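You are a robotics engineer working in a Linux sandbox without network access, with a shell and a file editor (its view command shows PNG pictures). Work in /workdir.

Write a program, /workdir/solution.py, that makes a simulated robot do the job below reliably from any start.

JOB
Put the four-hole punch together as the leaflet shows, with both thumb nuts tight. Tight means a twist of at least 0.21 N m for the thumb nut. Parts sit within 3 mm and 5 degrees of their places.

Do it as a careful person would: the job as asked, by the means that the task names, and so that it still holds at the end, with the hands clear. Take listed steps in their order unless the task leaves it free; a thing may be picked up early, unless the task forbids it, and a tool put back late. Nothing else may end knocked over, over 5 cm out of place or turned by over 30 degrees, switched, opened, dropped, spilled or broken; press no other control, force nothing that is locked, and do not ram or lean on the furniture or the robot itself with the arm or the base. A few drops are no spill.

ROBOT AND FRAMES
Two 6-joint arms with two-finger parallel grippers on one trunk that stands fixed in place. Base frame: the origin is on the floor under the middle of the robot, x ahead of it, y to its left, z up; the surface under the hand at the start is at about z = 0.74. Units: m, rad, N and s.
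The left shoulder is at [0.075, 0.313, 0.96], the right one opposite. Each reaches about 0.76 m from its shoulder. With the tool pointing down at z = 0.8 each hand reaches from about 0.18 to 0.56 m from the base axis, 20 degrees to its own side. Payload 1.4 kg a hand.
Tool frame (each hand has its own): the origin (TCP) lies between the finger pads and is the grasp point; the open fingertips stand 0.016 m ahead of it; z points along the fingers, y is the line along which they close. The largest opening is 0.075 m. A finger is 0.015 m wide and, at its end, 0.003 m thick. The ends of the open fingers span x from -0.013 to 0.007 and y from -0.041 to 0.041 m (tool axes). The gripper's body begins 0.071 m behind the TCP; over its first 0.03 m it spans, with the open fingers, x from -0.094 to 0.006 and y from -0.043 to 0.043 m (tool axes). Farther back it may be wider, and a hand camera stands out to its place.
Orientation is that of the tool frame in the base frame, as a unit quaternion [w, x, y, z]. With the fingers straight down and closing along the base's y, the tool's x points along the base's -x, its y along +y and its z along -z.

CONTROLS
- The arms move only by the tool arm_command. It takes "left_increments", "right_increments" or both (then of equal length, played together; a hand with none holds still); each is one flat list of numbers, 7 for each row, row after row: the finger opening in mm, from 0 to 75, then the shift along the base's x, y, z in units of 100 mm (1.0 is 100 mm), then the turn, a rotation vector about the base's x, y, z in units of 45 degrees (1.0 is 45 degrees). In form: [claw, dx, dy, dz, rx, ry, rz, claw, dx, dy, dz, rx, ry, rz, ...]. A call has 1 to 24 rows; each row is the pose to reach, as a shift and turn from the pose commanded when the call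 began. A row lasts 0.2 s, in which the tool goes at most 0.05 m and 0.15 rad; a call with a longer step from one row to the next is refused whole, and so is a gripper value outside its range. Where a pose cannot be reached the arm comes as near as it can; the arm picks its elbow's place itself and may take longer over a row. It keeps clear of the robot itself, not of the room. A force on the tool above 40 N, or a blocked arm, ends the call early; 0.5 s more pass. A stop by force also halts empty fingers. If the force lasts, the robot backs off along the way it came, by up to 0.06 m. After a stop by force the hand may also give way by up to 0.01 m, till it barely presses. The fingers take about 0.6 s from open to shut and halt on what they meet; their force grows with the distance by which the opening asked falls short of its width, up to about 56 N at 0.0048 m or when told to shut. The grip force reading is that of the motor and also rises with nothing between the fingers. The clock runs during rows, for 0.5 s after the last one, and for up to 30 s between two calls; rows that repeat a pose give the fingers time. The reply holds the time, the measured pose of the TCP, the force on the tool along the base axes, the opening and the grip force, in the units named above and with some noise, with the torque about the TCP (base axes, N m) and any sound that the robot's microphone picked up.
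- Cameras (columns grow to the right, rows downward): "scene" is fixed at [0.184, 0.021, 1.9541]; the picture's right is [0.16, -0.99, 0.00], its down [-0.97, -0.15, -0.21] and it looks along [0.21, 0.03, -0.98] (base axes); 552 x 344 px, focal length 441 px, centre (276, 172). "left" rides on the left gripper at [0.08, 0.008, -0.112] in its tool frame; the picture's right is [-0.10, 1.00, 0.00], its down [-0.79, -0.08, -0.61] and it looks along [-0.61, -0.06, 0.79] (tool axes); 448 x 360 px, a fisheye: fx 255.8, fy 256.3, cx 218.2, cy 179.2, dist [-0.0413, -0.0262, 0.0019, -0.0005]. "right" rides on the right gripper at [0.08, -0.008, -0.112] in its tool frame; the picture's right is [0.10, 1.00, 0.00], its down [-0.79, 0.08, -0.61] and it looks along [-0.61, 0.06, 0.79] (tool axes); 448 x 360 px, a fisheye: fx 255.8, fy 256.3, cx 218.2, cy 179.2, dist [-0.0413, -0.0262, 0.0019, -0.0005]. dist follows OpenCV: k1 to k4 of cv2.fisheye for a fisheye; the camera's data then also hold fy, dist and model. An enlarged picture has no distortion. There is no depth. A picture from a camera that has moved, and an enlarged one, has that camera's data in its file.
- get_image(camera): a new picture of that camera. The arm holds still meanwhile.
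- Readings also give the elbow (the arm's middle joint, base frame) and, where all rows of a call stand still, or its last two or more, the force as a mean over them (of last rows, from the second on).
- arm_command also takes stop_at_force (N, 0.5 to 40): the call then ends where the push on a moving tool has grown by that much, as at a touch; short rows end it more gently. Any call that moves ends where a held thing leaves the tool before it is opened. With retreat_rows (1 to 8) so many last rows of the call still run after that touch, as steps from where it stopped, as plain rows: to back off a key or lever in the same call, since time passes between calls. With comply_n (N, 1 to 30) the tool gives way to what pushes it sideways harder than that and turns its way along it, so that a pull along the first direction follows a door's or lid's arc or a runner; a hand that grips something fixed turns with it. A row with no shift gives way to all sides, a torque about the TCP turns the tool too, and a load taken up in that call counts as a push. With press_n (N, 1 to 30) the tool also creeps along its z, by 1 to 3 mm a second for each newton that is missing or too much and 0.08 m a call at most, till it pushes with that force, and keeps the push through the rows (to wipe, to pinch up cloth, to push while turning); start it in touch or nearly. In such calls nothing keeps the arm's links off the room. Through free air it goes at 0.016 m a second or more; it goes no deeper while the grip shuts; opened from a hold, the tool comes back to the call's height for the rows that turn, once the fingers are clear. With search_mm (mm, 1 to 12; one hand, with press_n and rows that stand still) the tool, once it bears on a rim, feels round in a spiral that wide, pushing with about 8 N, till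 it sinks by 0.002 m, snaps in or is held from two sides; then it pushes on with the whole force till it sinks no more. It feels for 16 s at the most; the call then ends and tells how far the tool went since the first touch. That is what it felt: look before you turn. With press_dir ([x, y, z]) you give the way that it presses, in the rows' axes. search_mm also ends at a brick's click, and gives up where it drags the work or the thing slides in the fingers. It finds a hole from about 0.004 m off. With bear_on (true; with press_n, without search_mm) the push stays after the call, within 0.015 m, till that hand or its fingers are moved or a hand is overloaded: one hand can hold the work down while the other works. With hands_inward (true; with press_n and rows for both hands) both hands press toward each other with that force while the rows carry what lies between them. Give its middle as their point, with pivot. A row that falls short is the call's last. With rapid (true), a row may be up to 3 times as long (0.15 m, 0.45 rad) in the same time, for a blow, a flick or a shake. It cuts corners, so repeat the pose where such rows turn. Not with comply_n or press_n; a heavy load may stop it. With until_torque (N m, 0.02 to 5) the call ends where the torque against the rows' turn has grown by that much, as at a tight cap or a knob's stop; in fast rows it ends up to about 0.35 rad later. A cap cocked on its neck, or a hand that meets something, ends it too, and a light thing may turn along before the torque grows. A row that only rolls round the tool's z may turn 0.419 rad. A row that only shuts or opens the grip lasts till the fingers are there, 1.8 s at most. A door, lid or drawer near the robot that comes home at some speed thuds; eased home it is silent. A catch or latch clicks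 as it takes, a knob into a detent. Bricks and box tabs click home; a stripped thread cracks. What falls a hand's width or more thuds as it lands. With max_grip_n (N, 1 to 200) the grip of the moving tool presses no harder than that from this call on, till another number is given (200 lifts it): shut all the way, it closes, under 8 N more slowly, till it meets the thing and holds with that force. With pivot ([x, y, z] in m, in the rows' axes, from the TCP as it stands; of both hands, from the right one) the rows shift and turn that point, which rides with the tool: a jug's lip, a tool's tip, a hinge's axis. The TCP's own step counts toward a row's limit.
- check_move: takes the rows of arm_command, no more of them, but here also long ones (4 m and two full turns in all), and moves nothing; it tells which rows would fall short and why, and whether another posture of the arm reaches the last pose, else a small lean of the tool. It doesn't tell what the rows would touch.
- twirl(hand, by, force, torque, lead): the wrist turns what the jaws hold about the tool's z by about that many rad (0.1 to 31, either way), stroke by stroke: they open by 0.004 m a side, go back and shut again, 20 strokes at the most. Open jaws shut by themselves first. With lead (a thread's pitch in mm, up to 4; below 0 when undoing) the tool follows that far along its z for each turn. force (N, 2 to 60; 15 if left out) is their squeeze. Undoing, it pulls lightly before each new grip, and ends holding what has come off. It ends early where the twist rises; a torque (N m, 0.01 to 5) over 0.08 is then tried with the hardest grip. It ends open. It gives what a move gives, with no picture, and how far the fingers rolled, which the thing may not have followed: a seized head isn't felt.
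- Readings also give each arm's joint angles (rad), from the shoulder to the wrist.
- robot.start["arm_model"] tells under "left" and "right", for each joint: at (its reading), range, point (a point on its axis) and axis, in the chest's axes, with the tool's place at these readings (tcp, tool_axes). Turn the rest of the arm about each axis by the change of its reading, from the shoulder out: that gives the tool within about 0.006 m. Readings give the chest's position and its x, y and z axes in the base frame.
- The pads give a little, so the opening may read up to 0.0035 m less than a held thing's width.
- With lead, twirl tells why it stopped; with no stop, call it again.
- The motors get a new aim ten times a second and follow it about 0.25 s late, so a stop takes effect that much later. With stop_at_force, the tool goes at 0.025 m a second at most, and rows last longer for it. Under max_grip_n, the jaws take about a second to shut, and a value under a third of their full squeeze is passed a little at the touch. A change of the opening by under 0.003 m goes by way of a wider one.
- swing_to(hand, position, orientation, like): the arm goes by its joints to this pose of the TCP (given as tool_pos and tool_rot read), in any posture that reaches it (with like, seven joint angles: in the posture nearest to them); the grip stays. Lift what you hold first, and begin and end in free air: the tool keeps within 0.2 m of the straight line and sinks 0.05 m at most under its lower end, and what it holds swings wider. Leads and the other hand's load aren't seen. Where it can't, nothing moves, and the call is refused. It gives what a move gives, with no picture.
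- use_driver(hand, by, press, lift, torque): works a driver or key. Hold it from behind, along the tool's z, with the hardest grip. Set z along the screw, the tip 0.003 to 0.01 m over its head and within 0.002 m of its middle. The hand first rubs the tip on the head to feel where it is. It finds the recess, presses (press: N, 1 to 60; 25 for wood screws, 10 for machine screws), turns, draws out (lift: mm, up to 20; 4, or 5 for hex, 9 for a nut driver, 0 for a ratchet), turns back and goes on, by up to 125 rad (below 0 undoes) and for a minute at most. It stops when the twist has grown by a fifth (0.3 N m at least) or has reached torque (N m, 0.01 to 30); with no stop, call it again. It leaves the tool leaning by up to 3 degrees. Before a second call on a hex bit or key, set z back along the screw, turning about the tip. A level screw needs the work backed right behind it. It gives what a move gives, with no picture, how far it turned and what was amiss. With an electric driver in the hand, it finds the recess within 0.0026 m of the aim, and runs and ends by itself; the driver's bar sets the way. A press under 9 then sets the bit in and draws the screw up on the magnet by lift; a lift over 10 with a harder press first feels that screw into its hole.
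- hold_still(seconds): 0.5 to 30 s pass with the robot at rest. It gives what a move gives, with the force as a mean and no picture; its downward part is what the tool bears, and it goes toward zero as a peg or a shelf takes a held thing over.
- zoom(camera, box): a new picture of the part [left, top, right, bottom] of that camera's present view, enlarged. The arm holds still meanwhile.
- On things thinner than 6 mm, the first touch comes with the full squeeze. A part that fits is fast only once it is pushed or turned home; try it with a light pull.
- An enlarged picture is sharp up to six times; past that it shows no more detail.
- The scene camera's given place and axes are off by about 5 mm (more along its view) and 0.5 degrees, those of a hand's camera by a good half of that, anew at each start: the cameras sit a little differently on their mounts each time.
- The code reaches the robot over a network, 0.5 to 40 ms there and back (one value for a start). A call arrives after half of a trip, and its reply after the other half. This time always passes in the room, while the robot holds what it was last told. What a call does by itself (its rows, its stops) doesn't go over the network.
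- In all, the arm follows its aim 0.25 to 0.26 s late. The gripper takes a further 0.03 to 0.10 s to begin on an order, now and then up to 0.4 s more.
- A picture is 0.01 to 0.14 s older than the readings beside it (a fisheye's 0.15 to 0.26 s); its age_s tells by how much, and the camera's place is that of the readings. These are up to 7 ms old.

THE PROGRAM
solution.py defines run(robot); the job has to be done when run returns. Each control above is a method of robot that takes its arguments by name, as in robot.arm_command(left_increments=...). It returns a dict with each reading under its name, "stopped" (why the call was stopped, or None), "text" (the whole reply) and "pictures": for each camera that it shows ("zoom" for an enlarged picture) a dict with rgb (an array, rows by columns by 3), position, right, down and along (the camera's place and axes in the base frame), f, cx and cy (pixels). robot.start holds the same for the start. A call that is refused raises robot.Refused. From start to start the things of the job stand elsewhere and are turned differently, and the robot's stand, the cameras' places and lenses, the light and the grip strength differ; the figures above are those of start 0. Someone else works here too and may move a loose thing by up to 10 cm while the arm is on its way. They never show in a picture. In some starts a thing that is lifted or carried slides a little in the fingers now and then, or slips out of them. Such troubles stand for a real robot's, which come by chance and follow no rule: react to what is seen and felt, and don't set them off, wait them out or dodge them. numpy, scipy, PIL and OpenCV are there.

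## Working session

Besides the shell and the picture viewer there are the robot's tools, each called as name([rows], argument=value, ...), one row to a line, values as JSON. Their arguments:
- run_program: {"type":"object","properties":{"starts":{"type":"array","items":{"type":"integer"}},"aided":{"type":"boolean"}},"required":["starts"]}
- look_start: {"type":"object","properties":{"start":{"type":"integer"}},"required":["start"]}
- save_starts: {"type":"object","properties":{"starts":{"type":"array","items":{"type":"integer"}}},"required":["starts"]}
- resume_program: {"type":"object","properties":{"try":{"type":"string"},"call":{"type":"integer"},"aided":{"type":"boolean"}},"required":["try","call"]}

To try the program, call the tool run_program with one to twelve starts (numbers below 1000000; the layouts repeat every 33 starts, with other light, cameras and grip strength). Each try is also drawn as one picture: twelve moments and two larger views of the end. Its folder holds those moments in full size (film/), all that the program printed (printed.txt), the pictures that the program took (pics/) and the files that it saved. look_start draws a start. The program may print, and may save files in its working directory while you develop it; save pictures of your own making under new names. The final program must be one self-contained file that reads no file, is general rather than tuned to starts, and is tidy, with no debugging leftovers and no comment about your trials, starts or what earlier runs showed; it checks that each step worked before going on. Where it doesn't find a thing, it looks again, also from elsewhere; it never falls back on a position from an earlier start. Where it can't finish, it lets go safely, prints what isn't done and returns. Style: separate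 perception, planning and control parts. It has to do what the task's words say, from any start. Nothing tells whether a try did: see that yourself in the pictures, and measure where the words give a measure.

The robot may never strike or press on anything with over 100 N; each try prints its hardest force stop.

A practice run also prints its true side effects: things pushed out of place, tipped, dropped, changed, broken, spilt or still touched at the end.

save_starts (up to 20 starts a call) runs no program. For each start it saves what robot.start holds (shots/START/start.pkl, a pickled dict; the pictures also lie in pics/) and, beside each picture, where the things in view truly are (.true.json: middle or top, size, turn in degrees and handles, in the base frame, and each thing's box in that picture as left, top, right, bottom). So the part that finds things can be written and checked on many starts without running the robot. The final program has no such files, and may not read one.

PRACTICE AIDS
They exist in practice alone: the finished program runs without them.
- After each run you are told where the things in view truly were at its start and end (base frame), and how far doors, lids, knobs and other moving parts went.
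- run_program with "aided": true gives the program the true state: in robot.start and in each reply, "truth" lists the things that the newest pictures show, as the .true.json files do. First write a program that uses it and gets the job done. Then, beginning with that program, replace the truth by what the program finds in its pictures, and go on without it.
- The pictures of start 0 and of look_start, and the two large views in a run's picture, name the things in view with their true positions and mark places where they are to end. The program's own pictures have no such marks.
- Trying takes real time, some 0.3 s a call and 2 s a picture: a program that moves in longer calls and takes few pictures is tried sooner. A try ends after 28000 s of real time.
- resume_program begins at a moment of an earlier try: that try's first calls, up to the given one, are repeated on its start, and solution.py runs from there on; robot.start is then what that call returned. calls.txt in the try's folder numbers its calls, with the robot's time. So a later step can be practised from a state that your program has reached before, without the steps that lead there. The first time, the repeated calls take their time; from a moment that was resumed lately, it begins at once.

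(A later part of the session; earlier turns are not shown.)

```bash
cd /workdir && cat src/f_plan.py
```

```text
from e_scene import *  #DBG


# =============================================================================
# Planning: room for the hand, grasps, moves and routes
# =============================================================================

OPEN = 75 * MM
HOVER = 45 * MM
HAND_OUTLINE = np.vstack([Gripper.finger_skin(OPEN)[::3], Gripper.BODY.skin[::5], Gripper.BODY.pieces[0]])


def trunk_gap(read):
    """How far the open hand stays in front of the trunk at each tool pose, as the robot reckons it."""
    flat = read.reshape(-1, 4, 4)
    gaps = np.full(len(flat), 1.0)
    near = np.flatnonzero(flat[:, 0, 3] < 0.4)
    x, y, z = np.moveaxis(flat[near, :3, :3] @ HAND_OUTLINE.T + flat[near, :3, 3:], 1, 0)
    (_, front), (_, side), (bottom, top) = TRUNK.shape.boxes[0]
    level = (np.abs(y) < side + 12 * MM) & (z > TABLE + bottom - 12 * MM) & (z < TABLE + top + 12 * MM)
    gaps[near] = np.where(level, x - front, 1.0).min(1)
    return gaps.reshape(read.shape[:-2])


def strain(model, tools):
    """A cost for how near each tool pose takes the arm to its limits, and the hand to the trunk.

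    The limits hold both for the posture that is commanded and for the one that the arm truly takes.
    """
    kinematics, posture, true = model.kinematics, model.posture(tools), model.kinematics.backward(tools)
    spare = np.minimum(kinematics.spare(posture) - 0.03, kinematics.spare(true) + 0.01)
    spare[..., 2] = np.minimum(spare[..., 2], (posture[..., 2] - kinematics.LEAST_ELBOW + 0.04) / 3)
    costs = np.where((spare > 0).all(-1), (0.1 / np.maximum(spare, 0.004)).sum(-1) ** 1.5 / 3, np.inf)
    beyond_reach = np.linalg.norm((kinematics.forward(true) - tools)[..., :3, 3], axis=-1)
    costs += np.interp(true[..., 2], [0, 0.3, 0.5], [10, 2, 0]) + 2 * beyond_reach / MM
    return costs + np.interp(trunk_gap(kinematics.forward(posture)) / MM, [4, 12, 22], [20, 4, 0], left=np.inf)


def ill_luck(model, tools):
    """A cost for tool poses that are like those at which this arm has failed."""
    costs = np.zeros(len(tools))
    for failed in model.failures:
        twists = twist_between(failed, tools) / np.repeat([0.5, 30 * MM], 3)
        costs += 5 * np.exp(-np.square(twists).sum(1))
    return costs


def rate(model, relief, tools, kind):
    """The cost of gripping or letting go of a part at each tool pose; infinite where that can't be done."""
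    flat = tools.reshape(-1, 4, 4)
    costs = np.full(len(flat), np.inf)
    some = np.flatnonzero(flat[:, 2, 2] < -0.15)
    if len(some):
        costs[some] = strain(model, flat[some]) + 0.3 * strain(model, raised(flat[some], HOVER))
    some = np.flatnonzero(np.isfinite(costs))
    for first in range(0, len(some), 300):
        batch = some[first:first + 300]
        room = relief.room(model, flat[batch], kind.width + 4 * MM)
        costs[batch] += np.interp(room / MM, [0, 2, 4, 6, 10], [12, 4, 1.5, 0.6, 0], left=np.inf)
        costs[batch] += 6 * relief.blocks_view(model, flat[batch], HOVER) + ill_luck(model, flat[batch])
        costs[batch] += 0.3 * strain(model, raised(flat[batch], 1.5 * HOVER)).clip(0, 20)
    return costs.reshape(tools.shape[:-2])


def awkwardness(tools, ratings, kind):
    """A cost for fitting a part with a leaning hand, and for having little room to turn a nut."""
    lean = angle_between(tools[..., :3, 2], -UP)
    if kind is not NUT:
        return (lean / 0.3) ** 2
    share = np.isfinite(ratings).mean(1, keepdims=True)
    return np.where(lean < 0.3, (lean / 0.1) ** 2 + 40 * (0.55 - share).clip(0), np.inf)


def opening_for(model, relief, tool, kind):
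    """An opening that shares the room at a tool pose between the fingers' insides and outsides."""
    return min(OPEN, kind.width + 5 * MM + max(0, relief.room(model, tool[None], kind.width + 4 * MM)[0]))


@cache
def symmetries(kind):
    """The motions that leave a part looking the same."""
    middle = shift(kind.shape.middle)
    if not kind.small:
        return middle @ pose(about(2, np.pi * np.arange(1 + kind.reversible))) @ inverse(middle)
    spins = pose(about(2, np.radians(np.arange(0, 360, 12))))
    flip = middle @ pose(about(0, np.pi)) @ inverse(middle)
    return np.concatenate([spins, flip @ spins]) if kind.reversible else spins


SLANT_STEP = np.radians(7.5)


@cache
def grasps(kind):
    """Tool poses in a part's frame, in the order of their slant about the closing line, and a cost for each.

    A pin whose head hides its shank from the hand's camera doesn't show how it leans.
    """
    count = 7 if not kind.small else 12 if kind.reversible else 24
    poses, costs = [], []
    offsets = [0] if kind.small else np.array([0, -15, 15, -30, 30]) * MM
    for yaw, offset in itertools.product([0] if kind.small else [0, np.pi], offsets):
        for slant in np.arange(-count, count + 1) * SLANT_STEP:
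            rotation = tool_rotation(yaw, slant)
            sine, cosine = abs(np.sin(slant)), abs(np.cos(slant))
            pad = 16 * MM - (5.5 - 6.5 * cosine) / sine * MM if kind.small and sine > 0.75 else 9 * MM
            corners = (np.array([(-7 * MM, 0, 16 * MM - pad), (6 * MM, 0, 16 * MM - pad)]) @ rotation.T)[:, 2]
            upright = abs(slant) < np.pi / 2 + 0.01
            height = kind.grip - corners.min() if upright else kind.shape.height - 2.5 * MM - corners.max()
            poses.append(pose(rotation, [offset, kind.shape.middle[1], height]) @ shift([0, 0, -pad]))
            end_on = kind is PIN and angle_between(carry(poses[-1], Gripper.EYE) - kind.grip * UP, UP) < 0.27
            costs.append(min(slant ** 2, 1.5) + (offset / (12 * MM)) ** 2 + 25 * end_on)
    return np.array(poses), np.array(costs)


@dataclass
class Station:
    """A pose at which a part is taken up or put down, and by how much it may lean when let go."""

    place: np.ndarray
    slack: float = 0.0
    final: bool = False


@dataclass
class Move:
    """One arm takes a part up at a tool pose and brings it to a station."""

    model: ArmModel
    tool: np.ndarray
    station: Station
    cost: float


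@dataclass
class Stroke:
    """One arm draws a part along with its fingertips, from a tool pose and by a way."""

    model: ArmModel
    tool: np.ndarray
    way: np.ndarray
    cost: float


class Planner:
    """Finds the cheapest way to bring a part to one of its places, by way of the table if need be."""

    RELAY_COST = 5.0

    def __init__(self, models, thing, others, bare):
        self.models, self.thing, self.kind = models, thing, thing.kind
        self.relief = Relief(others)
        self.bare = bare
        self.grasps, self.grasp_costs = grasps(self.kind)
        self._ratings = {}
        # A lying part may be seen a little too low, which would leave the fingertips no room under it.
        sunk = self.relief.depths(thing.place[None], thing.shape.skin)[0, 0]
        lying = self.kind.small and abs(thing.place[2, 2]) < 0.5
        self.start = Station(raised(thing.place, sunk if lying and 0 < sunk < 5 * MM else 0.0))

    def tools(self, station):
        return station.place @ symmetries(self.kind)[:, None] @ self.grasps

    def ratings(self, station):
        """The cost for each arm, symmetry and grasp at a station."""
        key = station.place.tobytes()
        if key not in self._ratings:
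            tools = self.tools(station)
            self._ratings[key] = np.array([rate(model, self.relief, tools, self.kind) for model in self.models])
            if station.final:
                self._ratings[key] = 2 * self._ratings[key] + awkwardness(tools, self._ratings[key], self.kind)
        return self._ratings[key]

    def taking(self, station):
        return self.ratings(station).min(1) + self.grasp_costs

    def leaving(self, station):
        costs = self.ratings(station).min(1)
        steps = np.arange(-int(station.slack / SLANT_STEP), int(station.slack / SLANT_STEP) + 1)
        return ndimage.grey_erosion(costs, structure=-2.0 * steps[None] ** 2, mode="nearest")

    def free_spots(self, radius, most):
        """Well spread points on the bare table, around the middle, with that much free room."""
        chart = self.relief.chart
        taken = (self.relief.layers[0].reshape(chart.shape) > TABLE + MM) | ~self.bare
        room = cv2.distanceTransform(np.uint8(~taken), cv2.DIST_L2, 3).ravel() * chart.cell
        cells = np.flatnonzero(room > radius)
        points = chart.point(cells)
        merit = np.minimum(room[cells], radius + 30 * MM) - 0.12 * np.linalg.norm(points - [0.35, 0], axis=1)
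        spots = []
        while len(spots) < most and np.isfinite(merit).any():
            spots.append(points[merit.argmax()])
            merit[np.linalg.norm(points - spots[-1], axis=1) < 70 * MM] = -np.inf
        return spots

    def standing_relays(self):
        slack = {PIN: 0, SPRING: SLANT_STEP}.get(self.kind, 2 * SLANT_STEP)
        return [Station(on_table(*spot, 0), slack + 1e-6) for spot in self.free_spots(35 * MM, 24)]

    def lying_relays(self):
        lean = pose(about(1, np.radians(82 if self.kind is PIN else 90))) @ shift(-self.kind.shape.middle)
        lean = raised(lean, -carry(lean, self.kind.shape.corners)[:, 2].min())
        return [Station(on_table(*spot, yaw) @ lean, 3 * SLANT_STEP + 1e-6)
                for spot in self.free_spots(55 * MM, 6) for yaw in np.arange(6) * np.pi / 3]

    def bar_relays(self):
        places = on_table(*grid(np.arange(0.24, 0.6, 0.015), np.arange(-0.3, 0.31, 0.03),
                                np.radians(np.arange(0, 180 if self.kind.reversible else 360, 15))).T)
        skin = self.kind.shape.skin[self.kind.shape.skin[:, 2] == 0]
        places = places[self.relief.depths(places, skin)[4] < MM]
        ends = self.relief.chart.pixels(rotate(places[:, None], self.kind.shape.bounds) + places[:, None, :3, 3])
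        ends = np.clip(ends.round().astype(int), 0, np.array(self.bare.shape[::-1]) - 1)
        places = places[self.bare[ends[..., 1], ends[..., 0]].all(1)]
        return [Station(place) for place in places[::1 + len(places) // 120]]

    def cheapest(self, goals, relays):
        start, stations = self.start, relays + goals
        taking = np.array([self.taking(station) for station in [start] + relays])
        leaving = np.array([self.leaving(station) for station in stations])
        moves = (taking[:, None] + leaving[None]).min((2, 3))
        to_go = np.r_[np.full(len(relays), np.inf), np.zeros(len(goals))]
        for _ in range(3):
            to_go[:len(relays)] = (moves[1:] + to_go).min(1) + self.RELAY_COST * (3 if self.kind is PIN else 1)
        best = (moves[0] + to_go).argmin()
        arm, grasp = np.unravel_index((taking[0] + leaving[best]).argmin(), leaving[best].shape)
        tool = self.tools(start)[self.ratings(start)[arm, :, grasp].argmin(), grasp]
        return Move(self.models[arm], tool, stations[best], moves[0, best] + to_go[best])

    def first_move(self, goals):
        """The first move on the cheapest way to a goal; None if there is no way."""
        relays = []
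        move = self.cheapest(goals, relays)
        for more, tolerable in self.relay_choices():
            if move.cost > tolerable and np.isfinite(self.taking(self.start)).any():
                relays += more()
                move = self.cheapest(goals, relays)
        return move if np.isfinite(move.cost) else None

    def relay_choices(self):
        """Ways to put the part down in between, each with the cost from which it is worth a thought."""
        return ((self.standing_relays, 12), (self.lying_relays, 40)) if self.kind.small else ((self.bar_relays, 14),)

    def way_out(self, model, held):
        """The handiest station on the table for a part that is held at a pose in the tool frame."""
        for more, _ in self.relay_choices():
            stations = more()
            costs = [setting_down(model, self.relief, held, station)[0] + 0.1 * rank * self.kind.small
                     for rank, station in enumerate(stations)]
            if np.isfinite(costs).any():
                return stations[np.argmin(costs)]
        return None

    def rakes(self, yaw):
        """Tool poses from which the shut fingertips draw the part away from a yaw, and a cost for each.

        The tips either reach behind the part, or dip into a hole in its top.
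        """
        middle, corners, ahead = self.thing.middle, self.thing.corners, about(2, yaw)[:, 0]
        pitches, rolls = np.radians(grid(np.arange(0, 61, 5), [-90, -70, -45, 0, 45, 70, 90])).T
        rotations = tool_rotation(yaw, pitches) @ about(2, rolls)
        fingers = rotate(rotations[:, None], Gripper.finger_skin(0))
        tips = fingers[np.arange(len(fingers)), fingers[..., 2].argmin(1)]
        holes = np.r_[middle[:2], corners[:, 2].max()][None] if self.kind.small else carry(
            self.thing.place, grid(np.multiply(HOLES[1:3], MM), [0], self.kind.shape.boxes[0, 2, 1:]))
        sunk = min(9 * MM, holes[0, 2] - corners[:, 2].min() - 3.5 * MM)
        beyond = ((corners - middle) @ ahead).max() + 5 * MM + sunk * np.tan(pitches)
        points = [np.r_[middle[:2], holes[0, 2] - sunk] + np.outer(beyond, ahead) - tips]
        points += [hole - 5 * MM * UP + 2 * MM * ahead - tips for hole in holes]
        costs = pitches + (pitches / 0.55) ** 4 + 12 * (np.arange(len(points)) > 0)[:, None]
        return pose(np.concatenate([rotations] * len(points)), np.vstack(points)), costs.ravel()

    def raking(self):
        """A stroke that draws a part which no grasp reaches to a better place; a bar is drawn across its length."""
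        strokes = []
        across = yaw_of(self.thing.place) + np.array([-1, 1]) * np.pi / 2
        for yaw, model in itertools.product(np.radians(np.arange(0, 360, 10)) if self.kind.small else across, self.models):
            ways = np.outer([-45 * MM, -32 * MM, -20 * MM], about(2, yaw)[:, 0])
            ways = ways[self.relief.depths(shift(ways) @ self.start.place, self.kind.shape.skin)[0] < 3 * MM]
            if not len(ways):
                continue
            way, (tools, costs) = ways[0], self.rakes(yaw)
            costs = costs + strain(model, tools) + strain(model, shift(way) @ tools) + ill_luck(model, tools)
            for part in (0, 0.5, 1) if np.isfinite(costs.min()) else ():
                costs[self.relief.room(model, shift(part * way) @ tools, 0) < 2 * MM] = np.inf
            if np.isfinite(costs.min()):
                to_go = min(self.taking(Station(shift(way) @ self.start.place)).min(), 60) - 500 * np.linalg.norm(way)
                strokes.append(Stroke(model, tools[costs.argmin()], way, costs.min() + to_go))
        return min(strokes, key=lambda stroke: stroke.cost, default=None)


def setting_down(model, relief, held, station):
    """The cost and the best tool pose for putting a part, held at a pose in the tool frame, down at a station."""
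    steps = np.arange(-int(station.slack / 0.04), int(station.slack / 0.04) + 1) * 0.04
    hinge = unit(held.place[1, :3])
    leans = pose(turn(np.outer(steps, hinge)))
    places = station.place @ symmetries(held.kind)[:, None] @ leans
    lowest = (places[..., 2, :3] @ held.shape.corners.T).min(-1) + places[..., 2, 3]
    places = raised(places, carry(station.place, held.shape.corners)[:, 2].min() - lowest)
    tools = places @ inverse(held.place)
    costs = rate(model, relief, raised(tools, 5 * MM), held.kind) + 2 * (steps / SLANT_STEP) ** 2
    return costs.min(), tools.reshape(-1, 4, 4)[costs.argmin()]


def roomiest(model, relief, tools, load):
    """Of some tool poses, the first that has the most room for the arm, the hand and its load."""
    hand = relief.room(model, tools, load.kind.width)
    touching = relief.depths(raised(tools @ load.place, 8 * MM), load.shape.skin)[2] > 0
    costs = np.minimum(strain(model, tools), 50) + 100 * touching + 100 * (hand < 0) + 300 * (6 * MM - hand).clip(0)
    return tools[(costs + 0.5 * np.arange(len(tools))).argmin()]


def spun(tool, point, angles):
    """A pose turned about the upright through a point."""
    return shift(point) @ pose(about(2, angles)) @ shift(-point) @ tool


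def widest_stroke(model, relief, tool, point, opening):
    """The first and last angle of the longest clockwise turn that the hand can make about a point.

    More strain is put up with where that turn would be short.
    """
    angles, first, last = np.radians(np.arange(360, -360, -5)), 0.0, 0.0
    tools = spun(tool, point, angles)
    costs = np.where(relief.room(model, tools, opening) >= 0, strain(model, tools), np.inf)
    for tolerable in (4, 12):
        runs, count = ndimage.label(costs < costs.min() + tolerable)
        if count and first - last < np.pi:
            first, last = angles[runs == 1 + np.bincount(runs)[1:].argmax()][[0, -1]]
    return first, last


def lookout(model, relief, now, part, across, seen_from):
    """The cost and the best tool pose for a look at a part: from a new side, and if it can be, across the punch."""
    standoff = 55 * MM + part.shape.height / 2 if part.kind.small else 0.13
    rotations = tool_rotation(*grid(np.radians(np.arange(0, 360, 10)), np.radians([-10, 0, 10, 20, 30, 40])).T)
    tools = pose(rotations, part.middle) @ shift([0, 0, -standoff])
    rays = unit(part.middle - (tools @ model.mount)[:, :3, 3])
    costs = strain(model, tools) + 0.7 * np.abs(model.posture(tools) - model.posture(now)).max(1)
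    costs += (3 if part.kind.small else 6) * (0.8 - np.abs(rays @ across)).clip(0)
    for eye in seen_from:
        costs += 100 * (0.5 - angle_between(rays, part.middle - eye)).clip(0)
    costs[relief.room(model, tools, OPEN) < 10 * MM] = np.inf
    return costs.min(), tools[costs.argmin()]


def route(model, relief, start, end, points):
    """A dense path that takes the points, given in the tool frame, up over everything and down again."""
    first, last = model.kinematics.allowed(model.posture(np.array([start, end])))
    parts = np.linspace(0, 1, 50)[:, None]
    middle = (first + last) / 2
    tucked = np.r_[middle[0], 0.55, 1.25, 0.9, 0, middle[5]]
    options = []
    for pull in (0, 0.5, 1):
        path = model.from_posture(first + parts * (last - first) + pull * np.sin(np.pi * parts) * (tucked - middle))
        lowest = (path[:, 2, :3] @ points.T).min(1) + path[:, 2, 3]
        need = np.maximum(relief.depths(path, points)[-1] + 22 * MM, TABLE + 70 * MM - lowest).clip(0)
        lift = ndimage.uniform_filter1d(ndimage.maximum_filter1d(need, 15), 9)
        path = raised(path, lift)
        options.append((lift.max() + 0.04 * pull + 0.02 * np.isinf(strain(model, path)).sum(), len(options), path))
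    path = min(options)[2]
    return np.concatenate([line(start, path[0]), path, line(path[-1], end)])


def line(start, end):
    return twisted(start, np.linspace(0, 1, 11)[1:, None] * twist_between(start, end))
```

```bash
cd /workdir && cat dev/dbg.py; cat /tmp/w/nutstarts.py; cat dev/ev.sh; sed -n 1,140p src/b_shapes.py
```

```text
import os, pickle, time
cv2.setNumThreads(1)
np.set_printoptions(precision=1, suppress=True, linewidth=200)
CAP = 1300
DBG = dict(n=0, robot=None, t=0.0, dir='.')
def log(*a):
    with open(DBG['dir'] + '/log.txt', 'a') as f: print('%5.0f %4.0f %4d' % (DBG['t'], time.process_time(), DBG.get('calls', 0)), *a, file=f)
def overlay(view, items=(), text=''):
    im = view.rgb.copy()
    edge = cv2.morphologyEx(view.masked.astype(np.uint8), cv2.MORPH_GRADIENT, np.ones((2, 2), np.uint8)) > 0
    im[edge] = (0, 160, 255)
    for k, t in enumerate(items):
        for u in Trace.of(view, t.shape, t.place, [o for o in items if o is not t]).pixels:
            cv2.circle(im, (int(u[0] * 8), int(u[1] * 8)), 5, [(255, 0, 255), (0, 255, 0), (0, 255, 255)][k % 3], -1, shift=3)
    cv2.putText(im, text, (3, 14), 0, 0.45, (255, 0, 0), 1)
    return im
def show(tag, views, items=(), text=''):
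    DBG['n'] += 1
    os.makedirs(DBG['dir'] + '/dbg', exist_ok=True)
    ims = [overlay(v, items, text) for v in views]; h = max(i.shape[0] for i in ims)
    cv2.imwrite(DBG['dir'] + '/dbg/%04d_%s.jpg' % (DBG['n'], tag), np.hstack([np.pad(i, ((0, h - i.shape[0]), (0, 0), (0, 0))) for i in ims])[:, :, ::-1], [cv2.IMWRITE_JPEG_QUALITY, 85])
    return DBG['n']
def dump(name, obj):
    os.makedirs(DBG['dir'] + '/dbg', exist_ok=True)
    pickle.dump(obj, open(DBG['dir'] + '/dbg/' + name + '.pkl', 'wb'))
class Spy:
    def __init__(s, robot): s.r = robot; s.start = robot.start; s.Refused = robot.Refused; s.truth = robot.start.get('truth'); DBG['calls'] = 0
    def __getattr__(s, k):
        def f(**kw):
            DBG['calls'] += 1
            if DBG['calls'] == CAP: raise Unfinished('call cap')
            r = getattr(s.r, k)(**kw); DBG['t'] = r.get('time', DBG['t']); s.truth = r.get('truth', s.truth); s.last = r
            extra = [l for l in r.get('text', '').split('\n') if k not in ('zoom', 'get_image') and not l.startswith(('left_', 'right_', 'time', 'chest')) and l.strip() and 'joints allow' not in l]
            if extra: log('  reply', k, extra)
            return r
        return f

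def KINDS(): return {k.name: k for k in BARS + SMALL_PARTS + (DIE_RACK, PIN_RACK, LEAFLET, TRUNK)}
TRUE_NAMES = {'base': 'punch base', 'paper bed': 'paper bed', 'handle bar': 'press bar', 'guide bar': 'guide bar', 'die': 'punch die', 'spring': 'return spring', 'pin': 'punch pin', 'collar': 'spacer collar', 'thumb nut': 'thumb nut'}
def truth_near(thing):
    T = [t for t in (DBG['robot'].truth or []) if t['name'] == TRUE_NAMES.get(thing.kind.name)]
    if not T: return 'no truth'
    t = min(T, key=lambda t: np.linalg.norm(t['centre'] - thing.middle))
    return 'truth %s tilt %s yaw %s err %s' % (np.multiply(t['centre'], 1e3), t.get('tilt'), t.get('yaw'), (thing.middle - t['centre']) * 1e3)
def checkpoint(tag, scene, **extra):
    n = DBG['calls']; log('CHECKPOINT', tag, 'call', n)
    dump('ck_%s' % tag, dict(call=n, extra=extra, start=DBG['start'], bare=np.packbits(scene.bare), things=[(t.kind.name, t.place, t.seated) for t in scene.things],
         arms=[(a.model.errors, a.model.mount, a.model.table, a.aim, a.grip, a.goal, a.burden, a.trim, {k: v for k, v in a.reply.items() if k != 'pictures'}) for a in scene.arms]))
def begin(robot, resume=None):
    robot = DBG['robot'] = Spy(robot); DBG['start'] = robot.start
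    if not resume: return robot, Scene([Arm(robot, s) for s in ('left', 'right')])
    D = pickle.load(open('/workdir/runs/%s/dbg/ck_%s.pkl' % resume, 'rb')); now = robot.start; DBG['start'] = robot.start = D['start']; DBG['calls'] = D['call']
    scene = Scene([Arm(robot, s) for s in ('left', 'right')])
    for a, d in zip(scene.arms, D['arms']):
        a.model.errors, a.model.mount, a.model.table, a.aim, a.grip = d[:5]; a.reply = d[-1]; a.goal = a.model.true(a.aim)
        if len(d) > 6: a.goal, a.burden, a.trim = d[5:8]
    scene.things = [Thing(KINDS()[n], p, s) for n, p, s in D['things']]; scene.bare = np.unpackbits(D['bare']).reshape(Chart(.002).shape) > 0
    DBG['extra'] = D.get('extra')
    return robot, scene
def keep(tag, shots, **kw):
    dump('%s%04d' % (tag, DBG['n'] + 1), dict(shots=[(s.model.kinematics.shoulder[1] > 0, s.posture, s.opening, s.pictures) for s in shots], truth=DBG['robot'].truth, **kw))
def rel(arm, tool, held):
    place = tool @ held.place; t = twist_between(place, arm.tool @ held.place); R = place[:3, :3] if not held.kind.small else about(2, yaw_of(tool) + np.pi)
    return np.r_[t[:3] @ R, t[3:] @ R] * 1e3
def which_start(robot):
    T = robot.start.get('truth') or []; P = np.array([t['centre'] for t in T]); best = (9, -1)
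    for s in range(20):
        import json; Q = json.load(open('/workdir/dev/starts.json'))[str(s)]
        d = np.median(np.linalg.norm(P[:, None] - np.array(Q), axis=2).min(1)); best = min(best, (d, s))
    return best[1]
def peak():
    import resource; return resource.getrusage(resource.RUSAGE_SELF).ru_maxrss // 1024
import re,glob,numpy as np
R=[]
for f in sorted(glob.glob('runs/0[23]*_start*/log.txt')):
    for l in open(f):
        m=re.search(r'nut (landed|turned|pulled)\s*(\d*) .*tcp \[(.*?)\] yaw (\S+)',l)
        h=re.search(r' held \[(.*?)\]',l)
        if h: hz=float(h.group(1).split()[2])
        if m:
            z=float(m.group(3).split()[2])
            if m.group(1)=='landed': z0=z; n=0
            elif m.group(1)=='turned': z1=z; n=m.group(2)
            else: R.append((int(n or 0),f[5:-8],'land %.1f turned %.1f'%(z0-hz-6.5,z1-hz-6.5),'OK' if z-z1<3.5 else 'no %.0f'%(z-z1)))
for r in sorted(R): print(*r)
#!/bin/bash
# ev.sh RUN START : condensed events
grep -E "PICK|SETBACK|SEATED|FAILED|DESYNC|stopped in|END" /workdir/runs/$1_start$2/log.txt | sed 's/reply arm_command.*stopped in/STOP/; s/; the commanded.*//' | cut -c1-150 | awk '{k=$4$5$6$7$8$9$10; if (k!=p) print; p=k}' | grep -v "SEATED" 
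from a_geometry import *  #DBG


class Shape:
    """A solid made of boxes and upright cylinders, with the rims of its holes and other lines.

    Boxes are (x0, x1, y0, y1, z0, z1), cylinders (x, y, z0, z1, radius), rims (x, y, z, radius),
    lines pairs of points and bevels (lower, upper) for each cylinder, all in millimetres.
    """

    def __init__(self, boxes=(), cylinders=(), rims=(), lines=(), bevels=0):
        self.boxes = np.reshape(boxes, (-1, 3, 2)) * MM
        self.cylinders = np.reshape(cylinders, (-1, 5)) * MM
        self.bevels = np.broadcast_to(bevels, (len(self.cylinders), 2)) * MM
        self.rims = np.reshape(rims, (-1, 4)) * MM
        self.lines = np.reshape(lines, (-1, 2, 3)) * MM

    @classmethod
    def joined(cls, shapes, offsets):
        """One solid made of several, each shifted by its offset."""
        parts = [(shape.boxes + offset[:, None], shape.cylinders + np.r_[offset, offset[2], 0],
                  shape.rims + np.r_[offset, 0], shape.lines + offset, shape.bevels)
                 for shape, offset in zip(shapes, np.array(offsets, float))]
        return cls(*(np.concatenate(part) / MM for part in zip(*parts)))

    @staticmethod
    def _line(start, end):
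        count = int(3 * np.sqrt(np.linalg.norm(end - start) / MM)) + 1
        points = start + np.outer((np.arange(count) + 0.5) / count, np.subtract(end, start))
        return points, np.tile(np.subtract(end, start) / count, (count, 1))

    @staticmethod
    def _circle(x, y, z, radius):
        count = int(np.clip(radius / MM * 5, 20, 48))
        angle = np.arange(count) * 2 * np.pi / count
        spoke = radius * np.c_[np.cos(angle), np.sin(angle), 0 * angle]
        return [x, y, z] + spoke, np.cross(UP, spoke) * 2 * np.pi / count

    @cached_property
    def _fixed_edges(self):
        edges = [self._circle(*rim) for rim in self.rims] + [self._line(*line) for line in self.lines]
        for (x, y, bottom, top, radius), (lower, upper) in zip(self.cylinders, self.bevels):
            circles = {(bottom, radius - lower), (bottom + lower, radius), (top - upper, radius), (top, radius - upper)}
            edges += [self._circle(x, y, *circle) for circle in circles]
        for box in self.boxes:
            for a, b in itertools.combinations(grid(*box), 2):
                if np.count_nonzero(a != b) == 1:
                    edges.append(self._line(a, b))
        return edges

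    def edges(self, eye):
        """Points on the edges seen from the eye, and the step along the edge at each."""
        edges = list(self._fixed_edges)
        for (x, y, bottom, top, radius), (lower, upper) in zip(self.cylinders, self.bevels):
            bearing = np.arctan2(eye[1] - y, eye[0] - x)
            spread = np.arccos(min(1, radius / np.hypot(eye[0] - x, eye[1] - y)))
            for angle in (bearing - spread, bearing + spread):
                side = np.array([x + radius * np.cos(angle), y + radius * np.sin(angle), 0])
                edges.append(self._line(side + (bottom + lower) * UP, side + (top - upper) * UP))
        points, steps = (np.vstack(part) for part in zip(*edges))
        seen = ~self.hides(points, eye)
        return points[seen], steps[seen]

    def hides(self, points, eye, margin=-0.15 * MM):
        """Which points lie behind the solid, grown by the margin, as seen from the eye."""
        ray = eye - points
        ray = np.where(np.abs(ray) < 1e-9, 1e-9, ray)
        hidden = np.zeros(len(points), bool)
        for box in self.boxes:
            a, b = (box[:, 0] - margin - points) / ray, (box[:, 1] + margin - points) / ray
            enter, leave = np.minimum(a, b).max(1), np.maximum(a, b).min(1)
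            hidden |= (leave > np.maximum(enter, 0)) & (enter < 1)
        square = ray[:, 0] ** 2 + ray[:, 1] ** 2
        for x, y, bottom, top, radius in self.cylinders:
            dx, dy = points[:, 0] - x, points[:, 1] - y
            middle = -(dx * ray[:, 0] + dy * ray[:, 1]) / square
            reach = middle ** 2 - (dx ** 2 + dy ** 2 - (radius + margin) ** 2) / square
            half = np.sqrt(np.maximum(reach, 0))
            a, b = (bottom - margin - points[:, 2]) / ray[:, 2], (top + margin - points[:, 2]) / ray[:, 2]
            enter = np.maximum(middle - half, np.minimum(a, b))
            leave = np.minimum(middle + half, np.maximum(a, b))
            hidden |= (reach > 0) & (leave > np.maximum(enter, 0)) & (enter < 1)
        return hidden

    @cached_property
    def pieces(self):
        """The corner points of each convex piece; tall boxes come in slices."""
        pieces = []
        for x, y, (bottom, top) in self.boxes:
            levels = np.linspace(bottom, top, 2 + int((top - bottom) / (25 * MM)))
            pieces += [grid(x, y, pair) for pair in zip(levels, levels[1:])]
        return pieces + [np.vstack([self._circle(x, y, z, radius)[0] for z in (bottom, top)])
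                         for x, y, bottom, top, radius in self.cylinders]

    @cached_property
    def corners(self):
        return np.vstack(self.pieces)

    @cached_property
    def skin(self):
        """Points all over the surface, a good centimetre apart."""
        points = []
        for box in self.boxes:
            block = grid(*[np.linspace(low, high, 2 + int((high - low) / (13 * MM))) for low, high in box])
            points.append(block[np.isclose(block[..., None], box).any((1, 2))])
        for x, y, bottom, top, radius in self.cylinders:
            points += [self._circle(x, y, z, radius)[0][::3]
                       for z in np.linspace(bottom, top, 2 + int((top - bottom) / (13 * MM)))]
        return np.vstack(points)

    @cached_property
    def bounds(self):
        return grid(*zip(self.corners.min(0), self.corners.max(0)))

    @cached_property
    def middle(self):
        return self.bounds.mean(0)

    @cached_property
    def height(self):
        return self.corners[:, 2].max()


class Coil:
    """The outline of a spring's wire: a right-handed helix whose end turns lie close."""

    RADIUS, WIRE = 6.65 * MM, 0.68 * MM
    TURNS, LEVELS = (0, 1, 6, 7), (0.7 * MM, 2.45 * MM, 23.55 * MM, 25.3 * MM)

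    def __init__(self):
        turns = np.linspace(0, self.TURNS[-1], 32 * self.TURNS[-1] + 1)
        self.line = self.RADIUS * about(2, 2 * np.pi * turns)[..., 0]
        self.line[:, 2] = np.interp(turns, self.TURNS, self.LEVELS)

    def edges(self, eye):
        """Points on both sides of the wire as seen from the eye, and the step along the wire at each."""
        middles = self.line[::2]
        steps, rays = np.gradient(middles, axis=0), unit(eye - middles)
        sides = self.WIRE * unit(np.cross(steps, rays))
        points, steps, rays = np.vstack([middles + sides, middles - sides]), np.tile(steps, (2, 1)), np.tile(rays, (2, 1))
```

```bash
cd /workdir && sed -n 140,320p src/b_shapes.py
```

```text
        points, steps, rays = np.vstack([middles + sides, middles - sides]), np.tile(steps, (2, 1)), np.tile(rays, (2, 1))
        ahead = rays @ self.line.T - np.sum(rays * points, 1, keepdims=True)
        aside = np.square(self.line - points[:, None]).sum(2) - ahead ** 2
        seen = ~((ahead > 2 * self.WIRE) & (aside < (1.25 * self.WIRE) ** 2)).any(1)
        return points[seen], steps[seen]


# What a pixel can show.
HIDDEN, BARE, BLUE, YELLOW, RED, WOOD, STEEL, BLACK = range(8)


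@dataclass(frozen=True, eq=False)
class Kind:
    """A sort of thing: its shape, the materials it may show, and how it is held.

    The fingers close on the width, with their tips at the grip height above its lower face.
    """

    name: str
    shape: Shape
    materials: tuple
    count: int = 1
    width: float = 0.0
    grip: float = 0.0
    reversible: bool = False
    weight: float = 0.0

    @property
    def small(self):
        return not len(self.shape.boxes)


# The frame of a bar lies under the middle of its row of holes, with x along the row.
HOLES = (-120, -40, 40, 120)
STUDS = (-158, 158)
BASE = Kind("base", Shape([(-180, 180, -58, 32, 0, 18)], [(x, 0, 18, 66, 3.95) for x in STUDS],
                          [(x, 0, 18, 5.3) for x in HOLES]), (BLUE,), 1, 90 * MM)
BED = Kind("paper bed", Shape([(-172, 172, -36, 22, 0, 10), (-140, 140, 14.3, 22, 10, 18.5)], (),
                              [(x, 0, 10, 9.85) for x in HOLES] + [(x, 0, 10, 4.8) for x in STUDS]),
           (YELLOW, WOOD), 1, 58 * MM, 2.5 * MM, weight=2.0)
GUIDE = Kind("guide bar", Shape([(-172, 172, -13, 13, 0, 16)], (),
                                [(x, 0, 16, 9) for x in HOLES] + [(x, 0, 13, 3.3) for x in HOLES]
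                                + [(x, 0, 16, 4.8) for x in STUDS]),
             (STEEL, BLACK, BLUE), 1, 26 * MM, 3 * MM, True, weight=3.0)
HANDLE = Kind("handle bar", Shape([(-138, 138, -15.5, 15.5, 0, 20)]), (RED, WOOD), 1, 31 * MM, 3 * MM, True,
              weight=1.5)

# The frame of a small part lies in the middle of its lower face, with z along its axis.
DIE = Kind("die", Shape((), [(0, 0, 0, 7, 5), (0, 0, 7, 17, 9.1)], [(0, 0, 0, 3.15), (0, 0, 17, 3.15)],
                        bevels=[(0.8, 0), (0.6, 0.6)]), (STEEL, BLACK), 4, 18 * MM, 10 * MM)
COLLAR = Kind("collar", Shape((), [(0, 0, 0, 12, 11)], [(0, 0, 0, 5.1), (0, 0, 12, 5.1)], bevels=0.4),
              (BLACK, STEEL), 2, 22 * MM, 3 * MM, True)
NUT = Kind("thumb nut", Shape((), [(0, 0, 0, 4, 8), (0, 0, 4, 13, 14)], [(0, 0, 0, 4.2), (0, 0, 13, 4.2)],
                              bevels=[(0, 0), (0, 0.6)]), (YELLOW, WOOD, BLACK), 2, 28 * MM, 4 * MM)
SPRING = Kind("spring", Shape((), [(0, 0, 0, 26, 7.4)], bevels=0.4), (YELLOW, WOOD, BLACK), 4, 15 * MM, 11 * MM, True)
PIN = Kind("pin", Shape((), [(0, 0, 0, 37, 3), (0, 0, 37, 49, 7.9)], bevels=[(0.9, 0), (0, 1.3)]),
           (BLACK, STEEL), 4, 16 * MM, 39 * MM)
BARS = (BASE, BED, GUIDE, HANDLE)
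SMALL_PARTS = (DIE, COLLAR, NUT, SPRING, PIN)

# What else stands on the table.
SLOTS = (-50, 0, 50, 100)
PLATE = (-125, 125, -45, 45, 0, 5)
DIE_RACK = Kind("die rack", Shape([PLATE, (-75, 125, -41, -6.5, 5, 13)], [(x, 25, 5, 22, 3.5) for x in SLOTS],
                                  [(x, -24, 13, 5.3) for x in SLOTS]), (WOOD,))
PIN_RACK = Kind("pin rack", Shape([PLATE, (-75, 125, -17, 17, 5, 27)], (), [(x, 0, 27, 3.4) for x in SLOTS]),
                (WOOD,))
LEAFLET = Kind("leaflet", Shape([(0, 3, -210, 210, 0, 297)], lines=(
    [((0, -200, z), (0, 200, z)) for z in (94, 186)] + [((0, y, 94), (0, y, 280)) for y in (-100.5, 0, 100.5)]
    + [((0, -194, z), (0, -60, z)) for z in (28, 62)] + [((0, y, 28), (0, y, 62)) for y in (-194, -60)])),
    (BLUE, YELLOW, RED, WOOD, STEEL, BLACK))
LEAFLET_LEAN = pose(about(1, 0.51))
TRUNK = Kind("robot", Shape([(-200, 167, -437, 437, 56, 122)], [(60, y, 122, 280, 55) for y in (-300, 300)]),
             (BLUE, STEEL, BLACK))


@dataclass(eq=False)
class Thing:
    """Something at a place; once it is seated it belongs to the punch."""

    kind: Kind
    place: np.ndarray
    seated: bool = False

    @property
    def shape(self):
        return self.kind.shape

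    @property
    def middle(self):
        return carry(self.place, self.shape.middle)

    @property
    def bulk(self):
        """The middle of a bar, or of the thick piece of a small part."""
        return carry(self.place, self.shape.cylinders[-1, 2:4].mean() * UP) if self.kind.small else self.middle

    @property
    def bounds(self):
        return carry(self.place, self.shape.bounds)

    @property
    def corners(self):
        return carry(self.place, self.shape.corners)

    @property
    def pieces(self):
        return [carry(self.place, piece) for piece in self.shape.pieces]

    @property
    def tilt(self):
        return angle_between(self.place[:3, 2], UP)

    def hides(self, points, eye, margin=0.8 * MM):
        back = inverse(self.place)
        return self.shape.hides(carry(back, points), carry(back, eye), margin)

    def contains(self, points, margin):
        return self.hides(points, points + 1e-6, margin)

    def fills(self, point):
        """Whether a point lies inside one of the thing's boxes."""
        local, boxes = carry(inverse(self.place), point), self.shape.boxes
        return ((boxes[..., 0] < local) & (local < boxes[..., 1])).all(1).any()

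    def floors_under(self, point, sunk):
        """The heights of the flat tops that lie under or over a point, and of floors sunk into the holes there."""
        local, boxes, rims = carry(inverse(self.place), point), self.shape.boxes, self.shape.rims
        inside = ((boxes[:, :2, 0] < local[:2]) & (local[:2] < boxes[:, :2, 1])).all(1)
        tops = list(boxes[inside, 2, 1])
        if tops and sunk and (np.linalg.norm(rims[:, :2] - local[:2], axis=1) < 9 * MM).any():
            tops.append(max(tops) - sunk)
        return [carry(self.place, [*local[:2], top])[2] for top in tops]


def as_one(things):
    """Things that are all turned alike, as one thing in the frame of the first."""
    first = things[0]
    offsets = [carry(inverse(first.place), thing.place[:3, 3]) for thing in things]
    return Thing(replace(first.kind, shape=Shape.joined([thing.shape for thing in things], offsets)), first.place)


class Gripper:
    """The hand's shape in the tool frame."""

    # Sections of a finger from its tip back: z, x of the far edge, x of the near edge, thickness.
    SECTIONS = np.array([(16, -7, 6, 2.8), (0, -19, 6.5, 5.5), (-10, -28, 7, 7.5), (-25, -45, 7, 14),
                         (-40, -70, 7, 21), (-50, -96, 7, 25), (-62, -96, 7, 26)]) * MM
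    BODY = Shape([(-96, 7, -46, 46, -84, -60), (-92, -60, -16, 16, -115, -85), (-15, 85, -5, 5, -128, -117)],
                 [(-44, 0, -190, -85, 31)])
    CAMERA = Shape([(-14, 14, -14, 14, -24, 0)])
    EYE = np.array([80, 0, -112]) * MM

    @classmethod
    def finger_pieces(cls, opening):
        pieces = []
        for side in (-1, 1):
            rings = [grid([far, near], side * (opening / 2 + np.array([0, thickness])), [z])
                     for z, far, near, thickness in cls.SECTIONS]
            pieces += [np.vstack(pair) for pair in zip(rings, rings[1:])]
        return pieces

    @classmethod
    def finger_skin(cls, opening):
        points = []
        for z in np.array([16, 13, 10, 6, 2, -3, -9, -16, -24, -32, -41, -50]) * MM:
            far, near, thickness = (np.interp(-z, -cls.SECTIONS[:, 0], cls.SECTIONS[:, i]) for i in (1, 2, 3))
            across = np.linspace(far, near, 4 + int((near - far) / (16 * MM)))
            points.append(grid(across, np.outer([-1, 1], [opening / 2, opening / 2 + thickness]).ravel(), [z]))
        return np.vstack(points)

    @classmethod
    def body_skin(cls, mount):
        return np.vstack([cls.BODY.skin, carry(mount, cls.CAMERA.skin)])

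    @staticmethod
    def finger_outline(opening):
        """The edges of both fingers that stand out in the hand's camera."""
        corners = np.array([(-45, 0, -35), (-6.5, 0, 16), (5.5, 0, 16), (5.5, 2.5, 16), (6, 7, -10), (6.5, 15, -29)])
        chains = [(corners + [0, opening / MM / 2, 0]) * [1, side, 1] for side in (-1, 1)]
        return Shape(lines=[line for chain in chains for line in zip(chain, chain[1:])])
```

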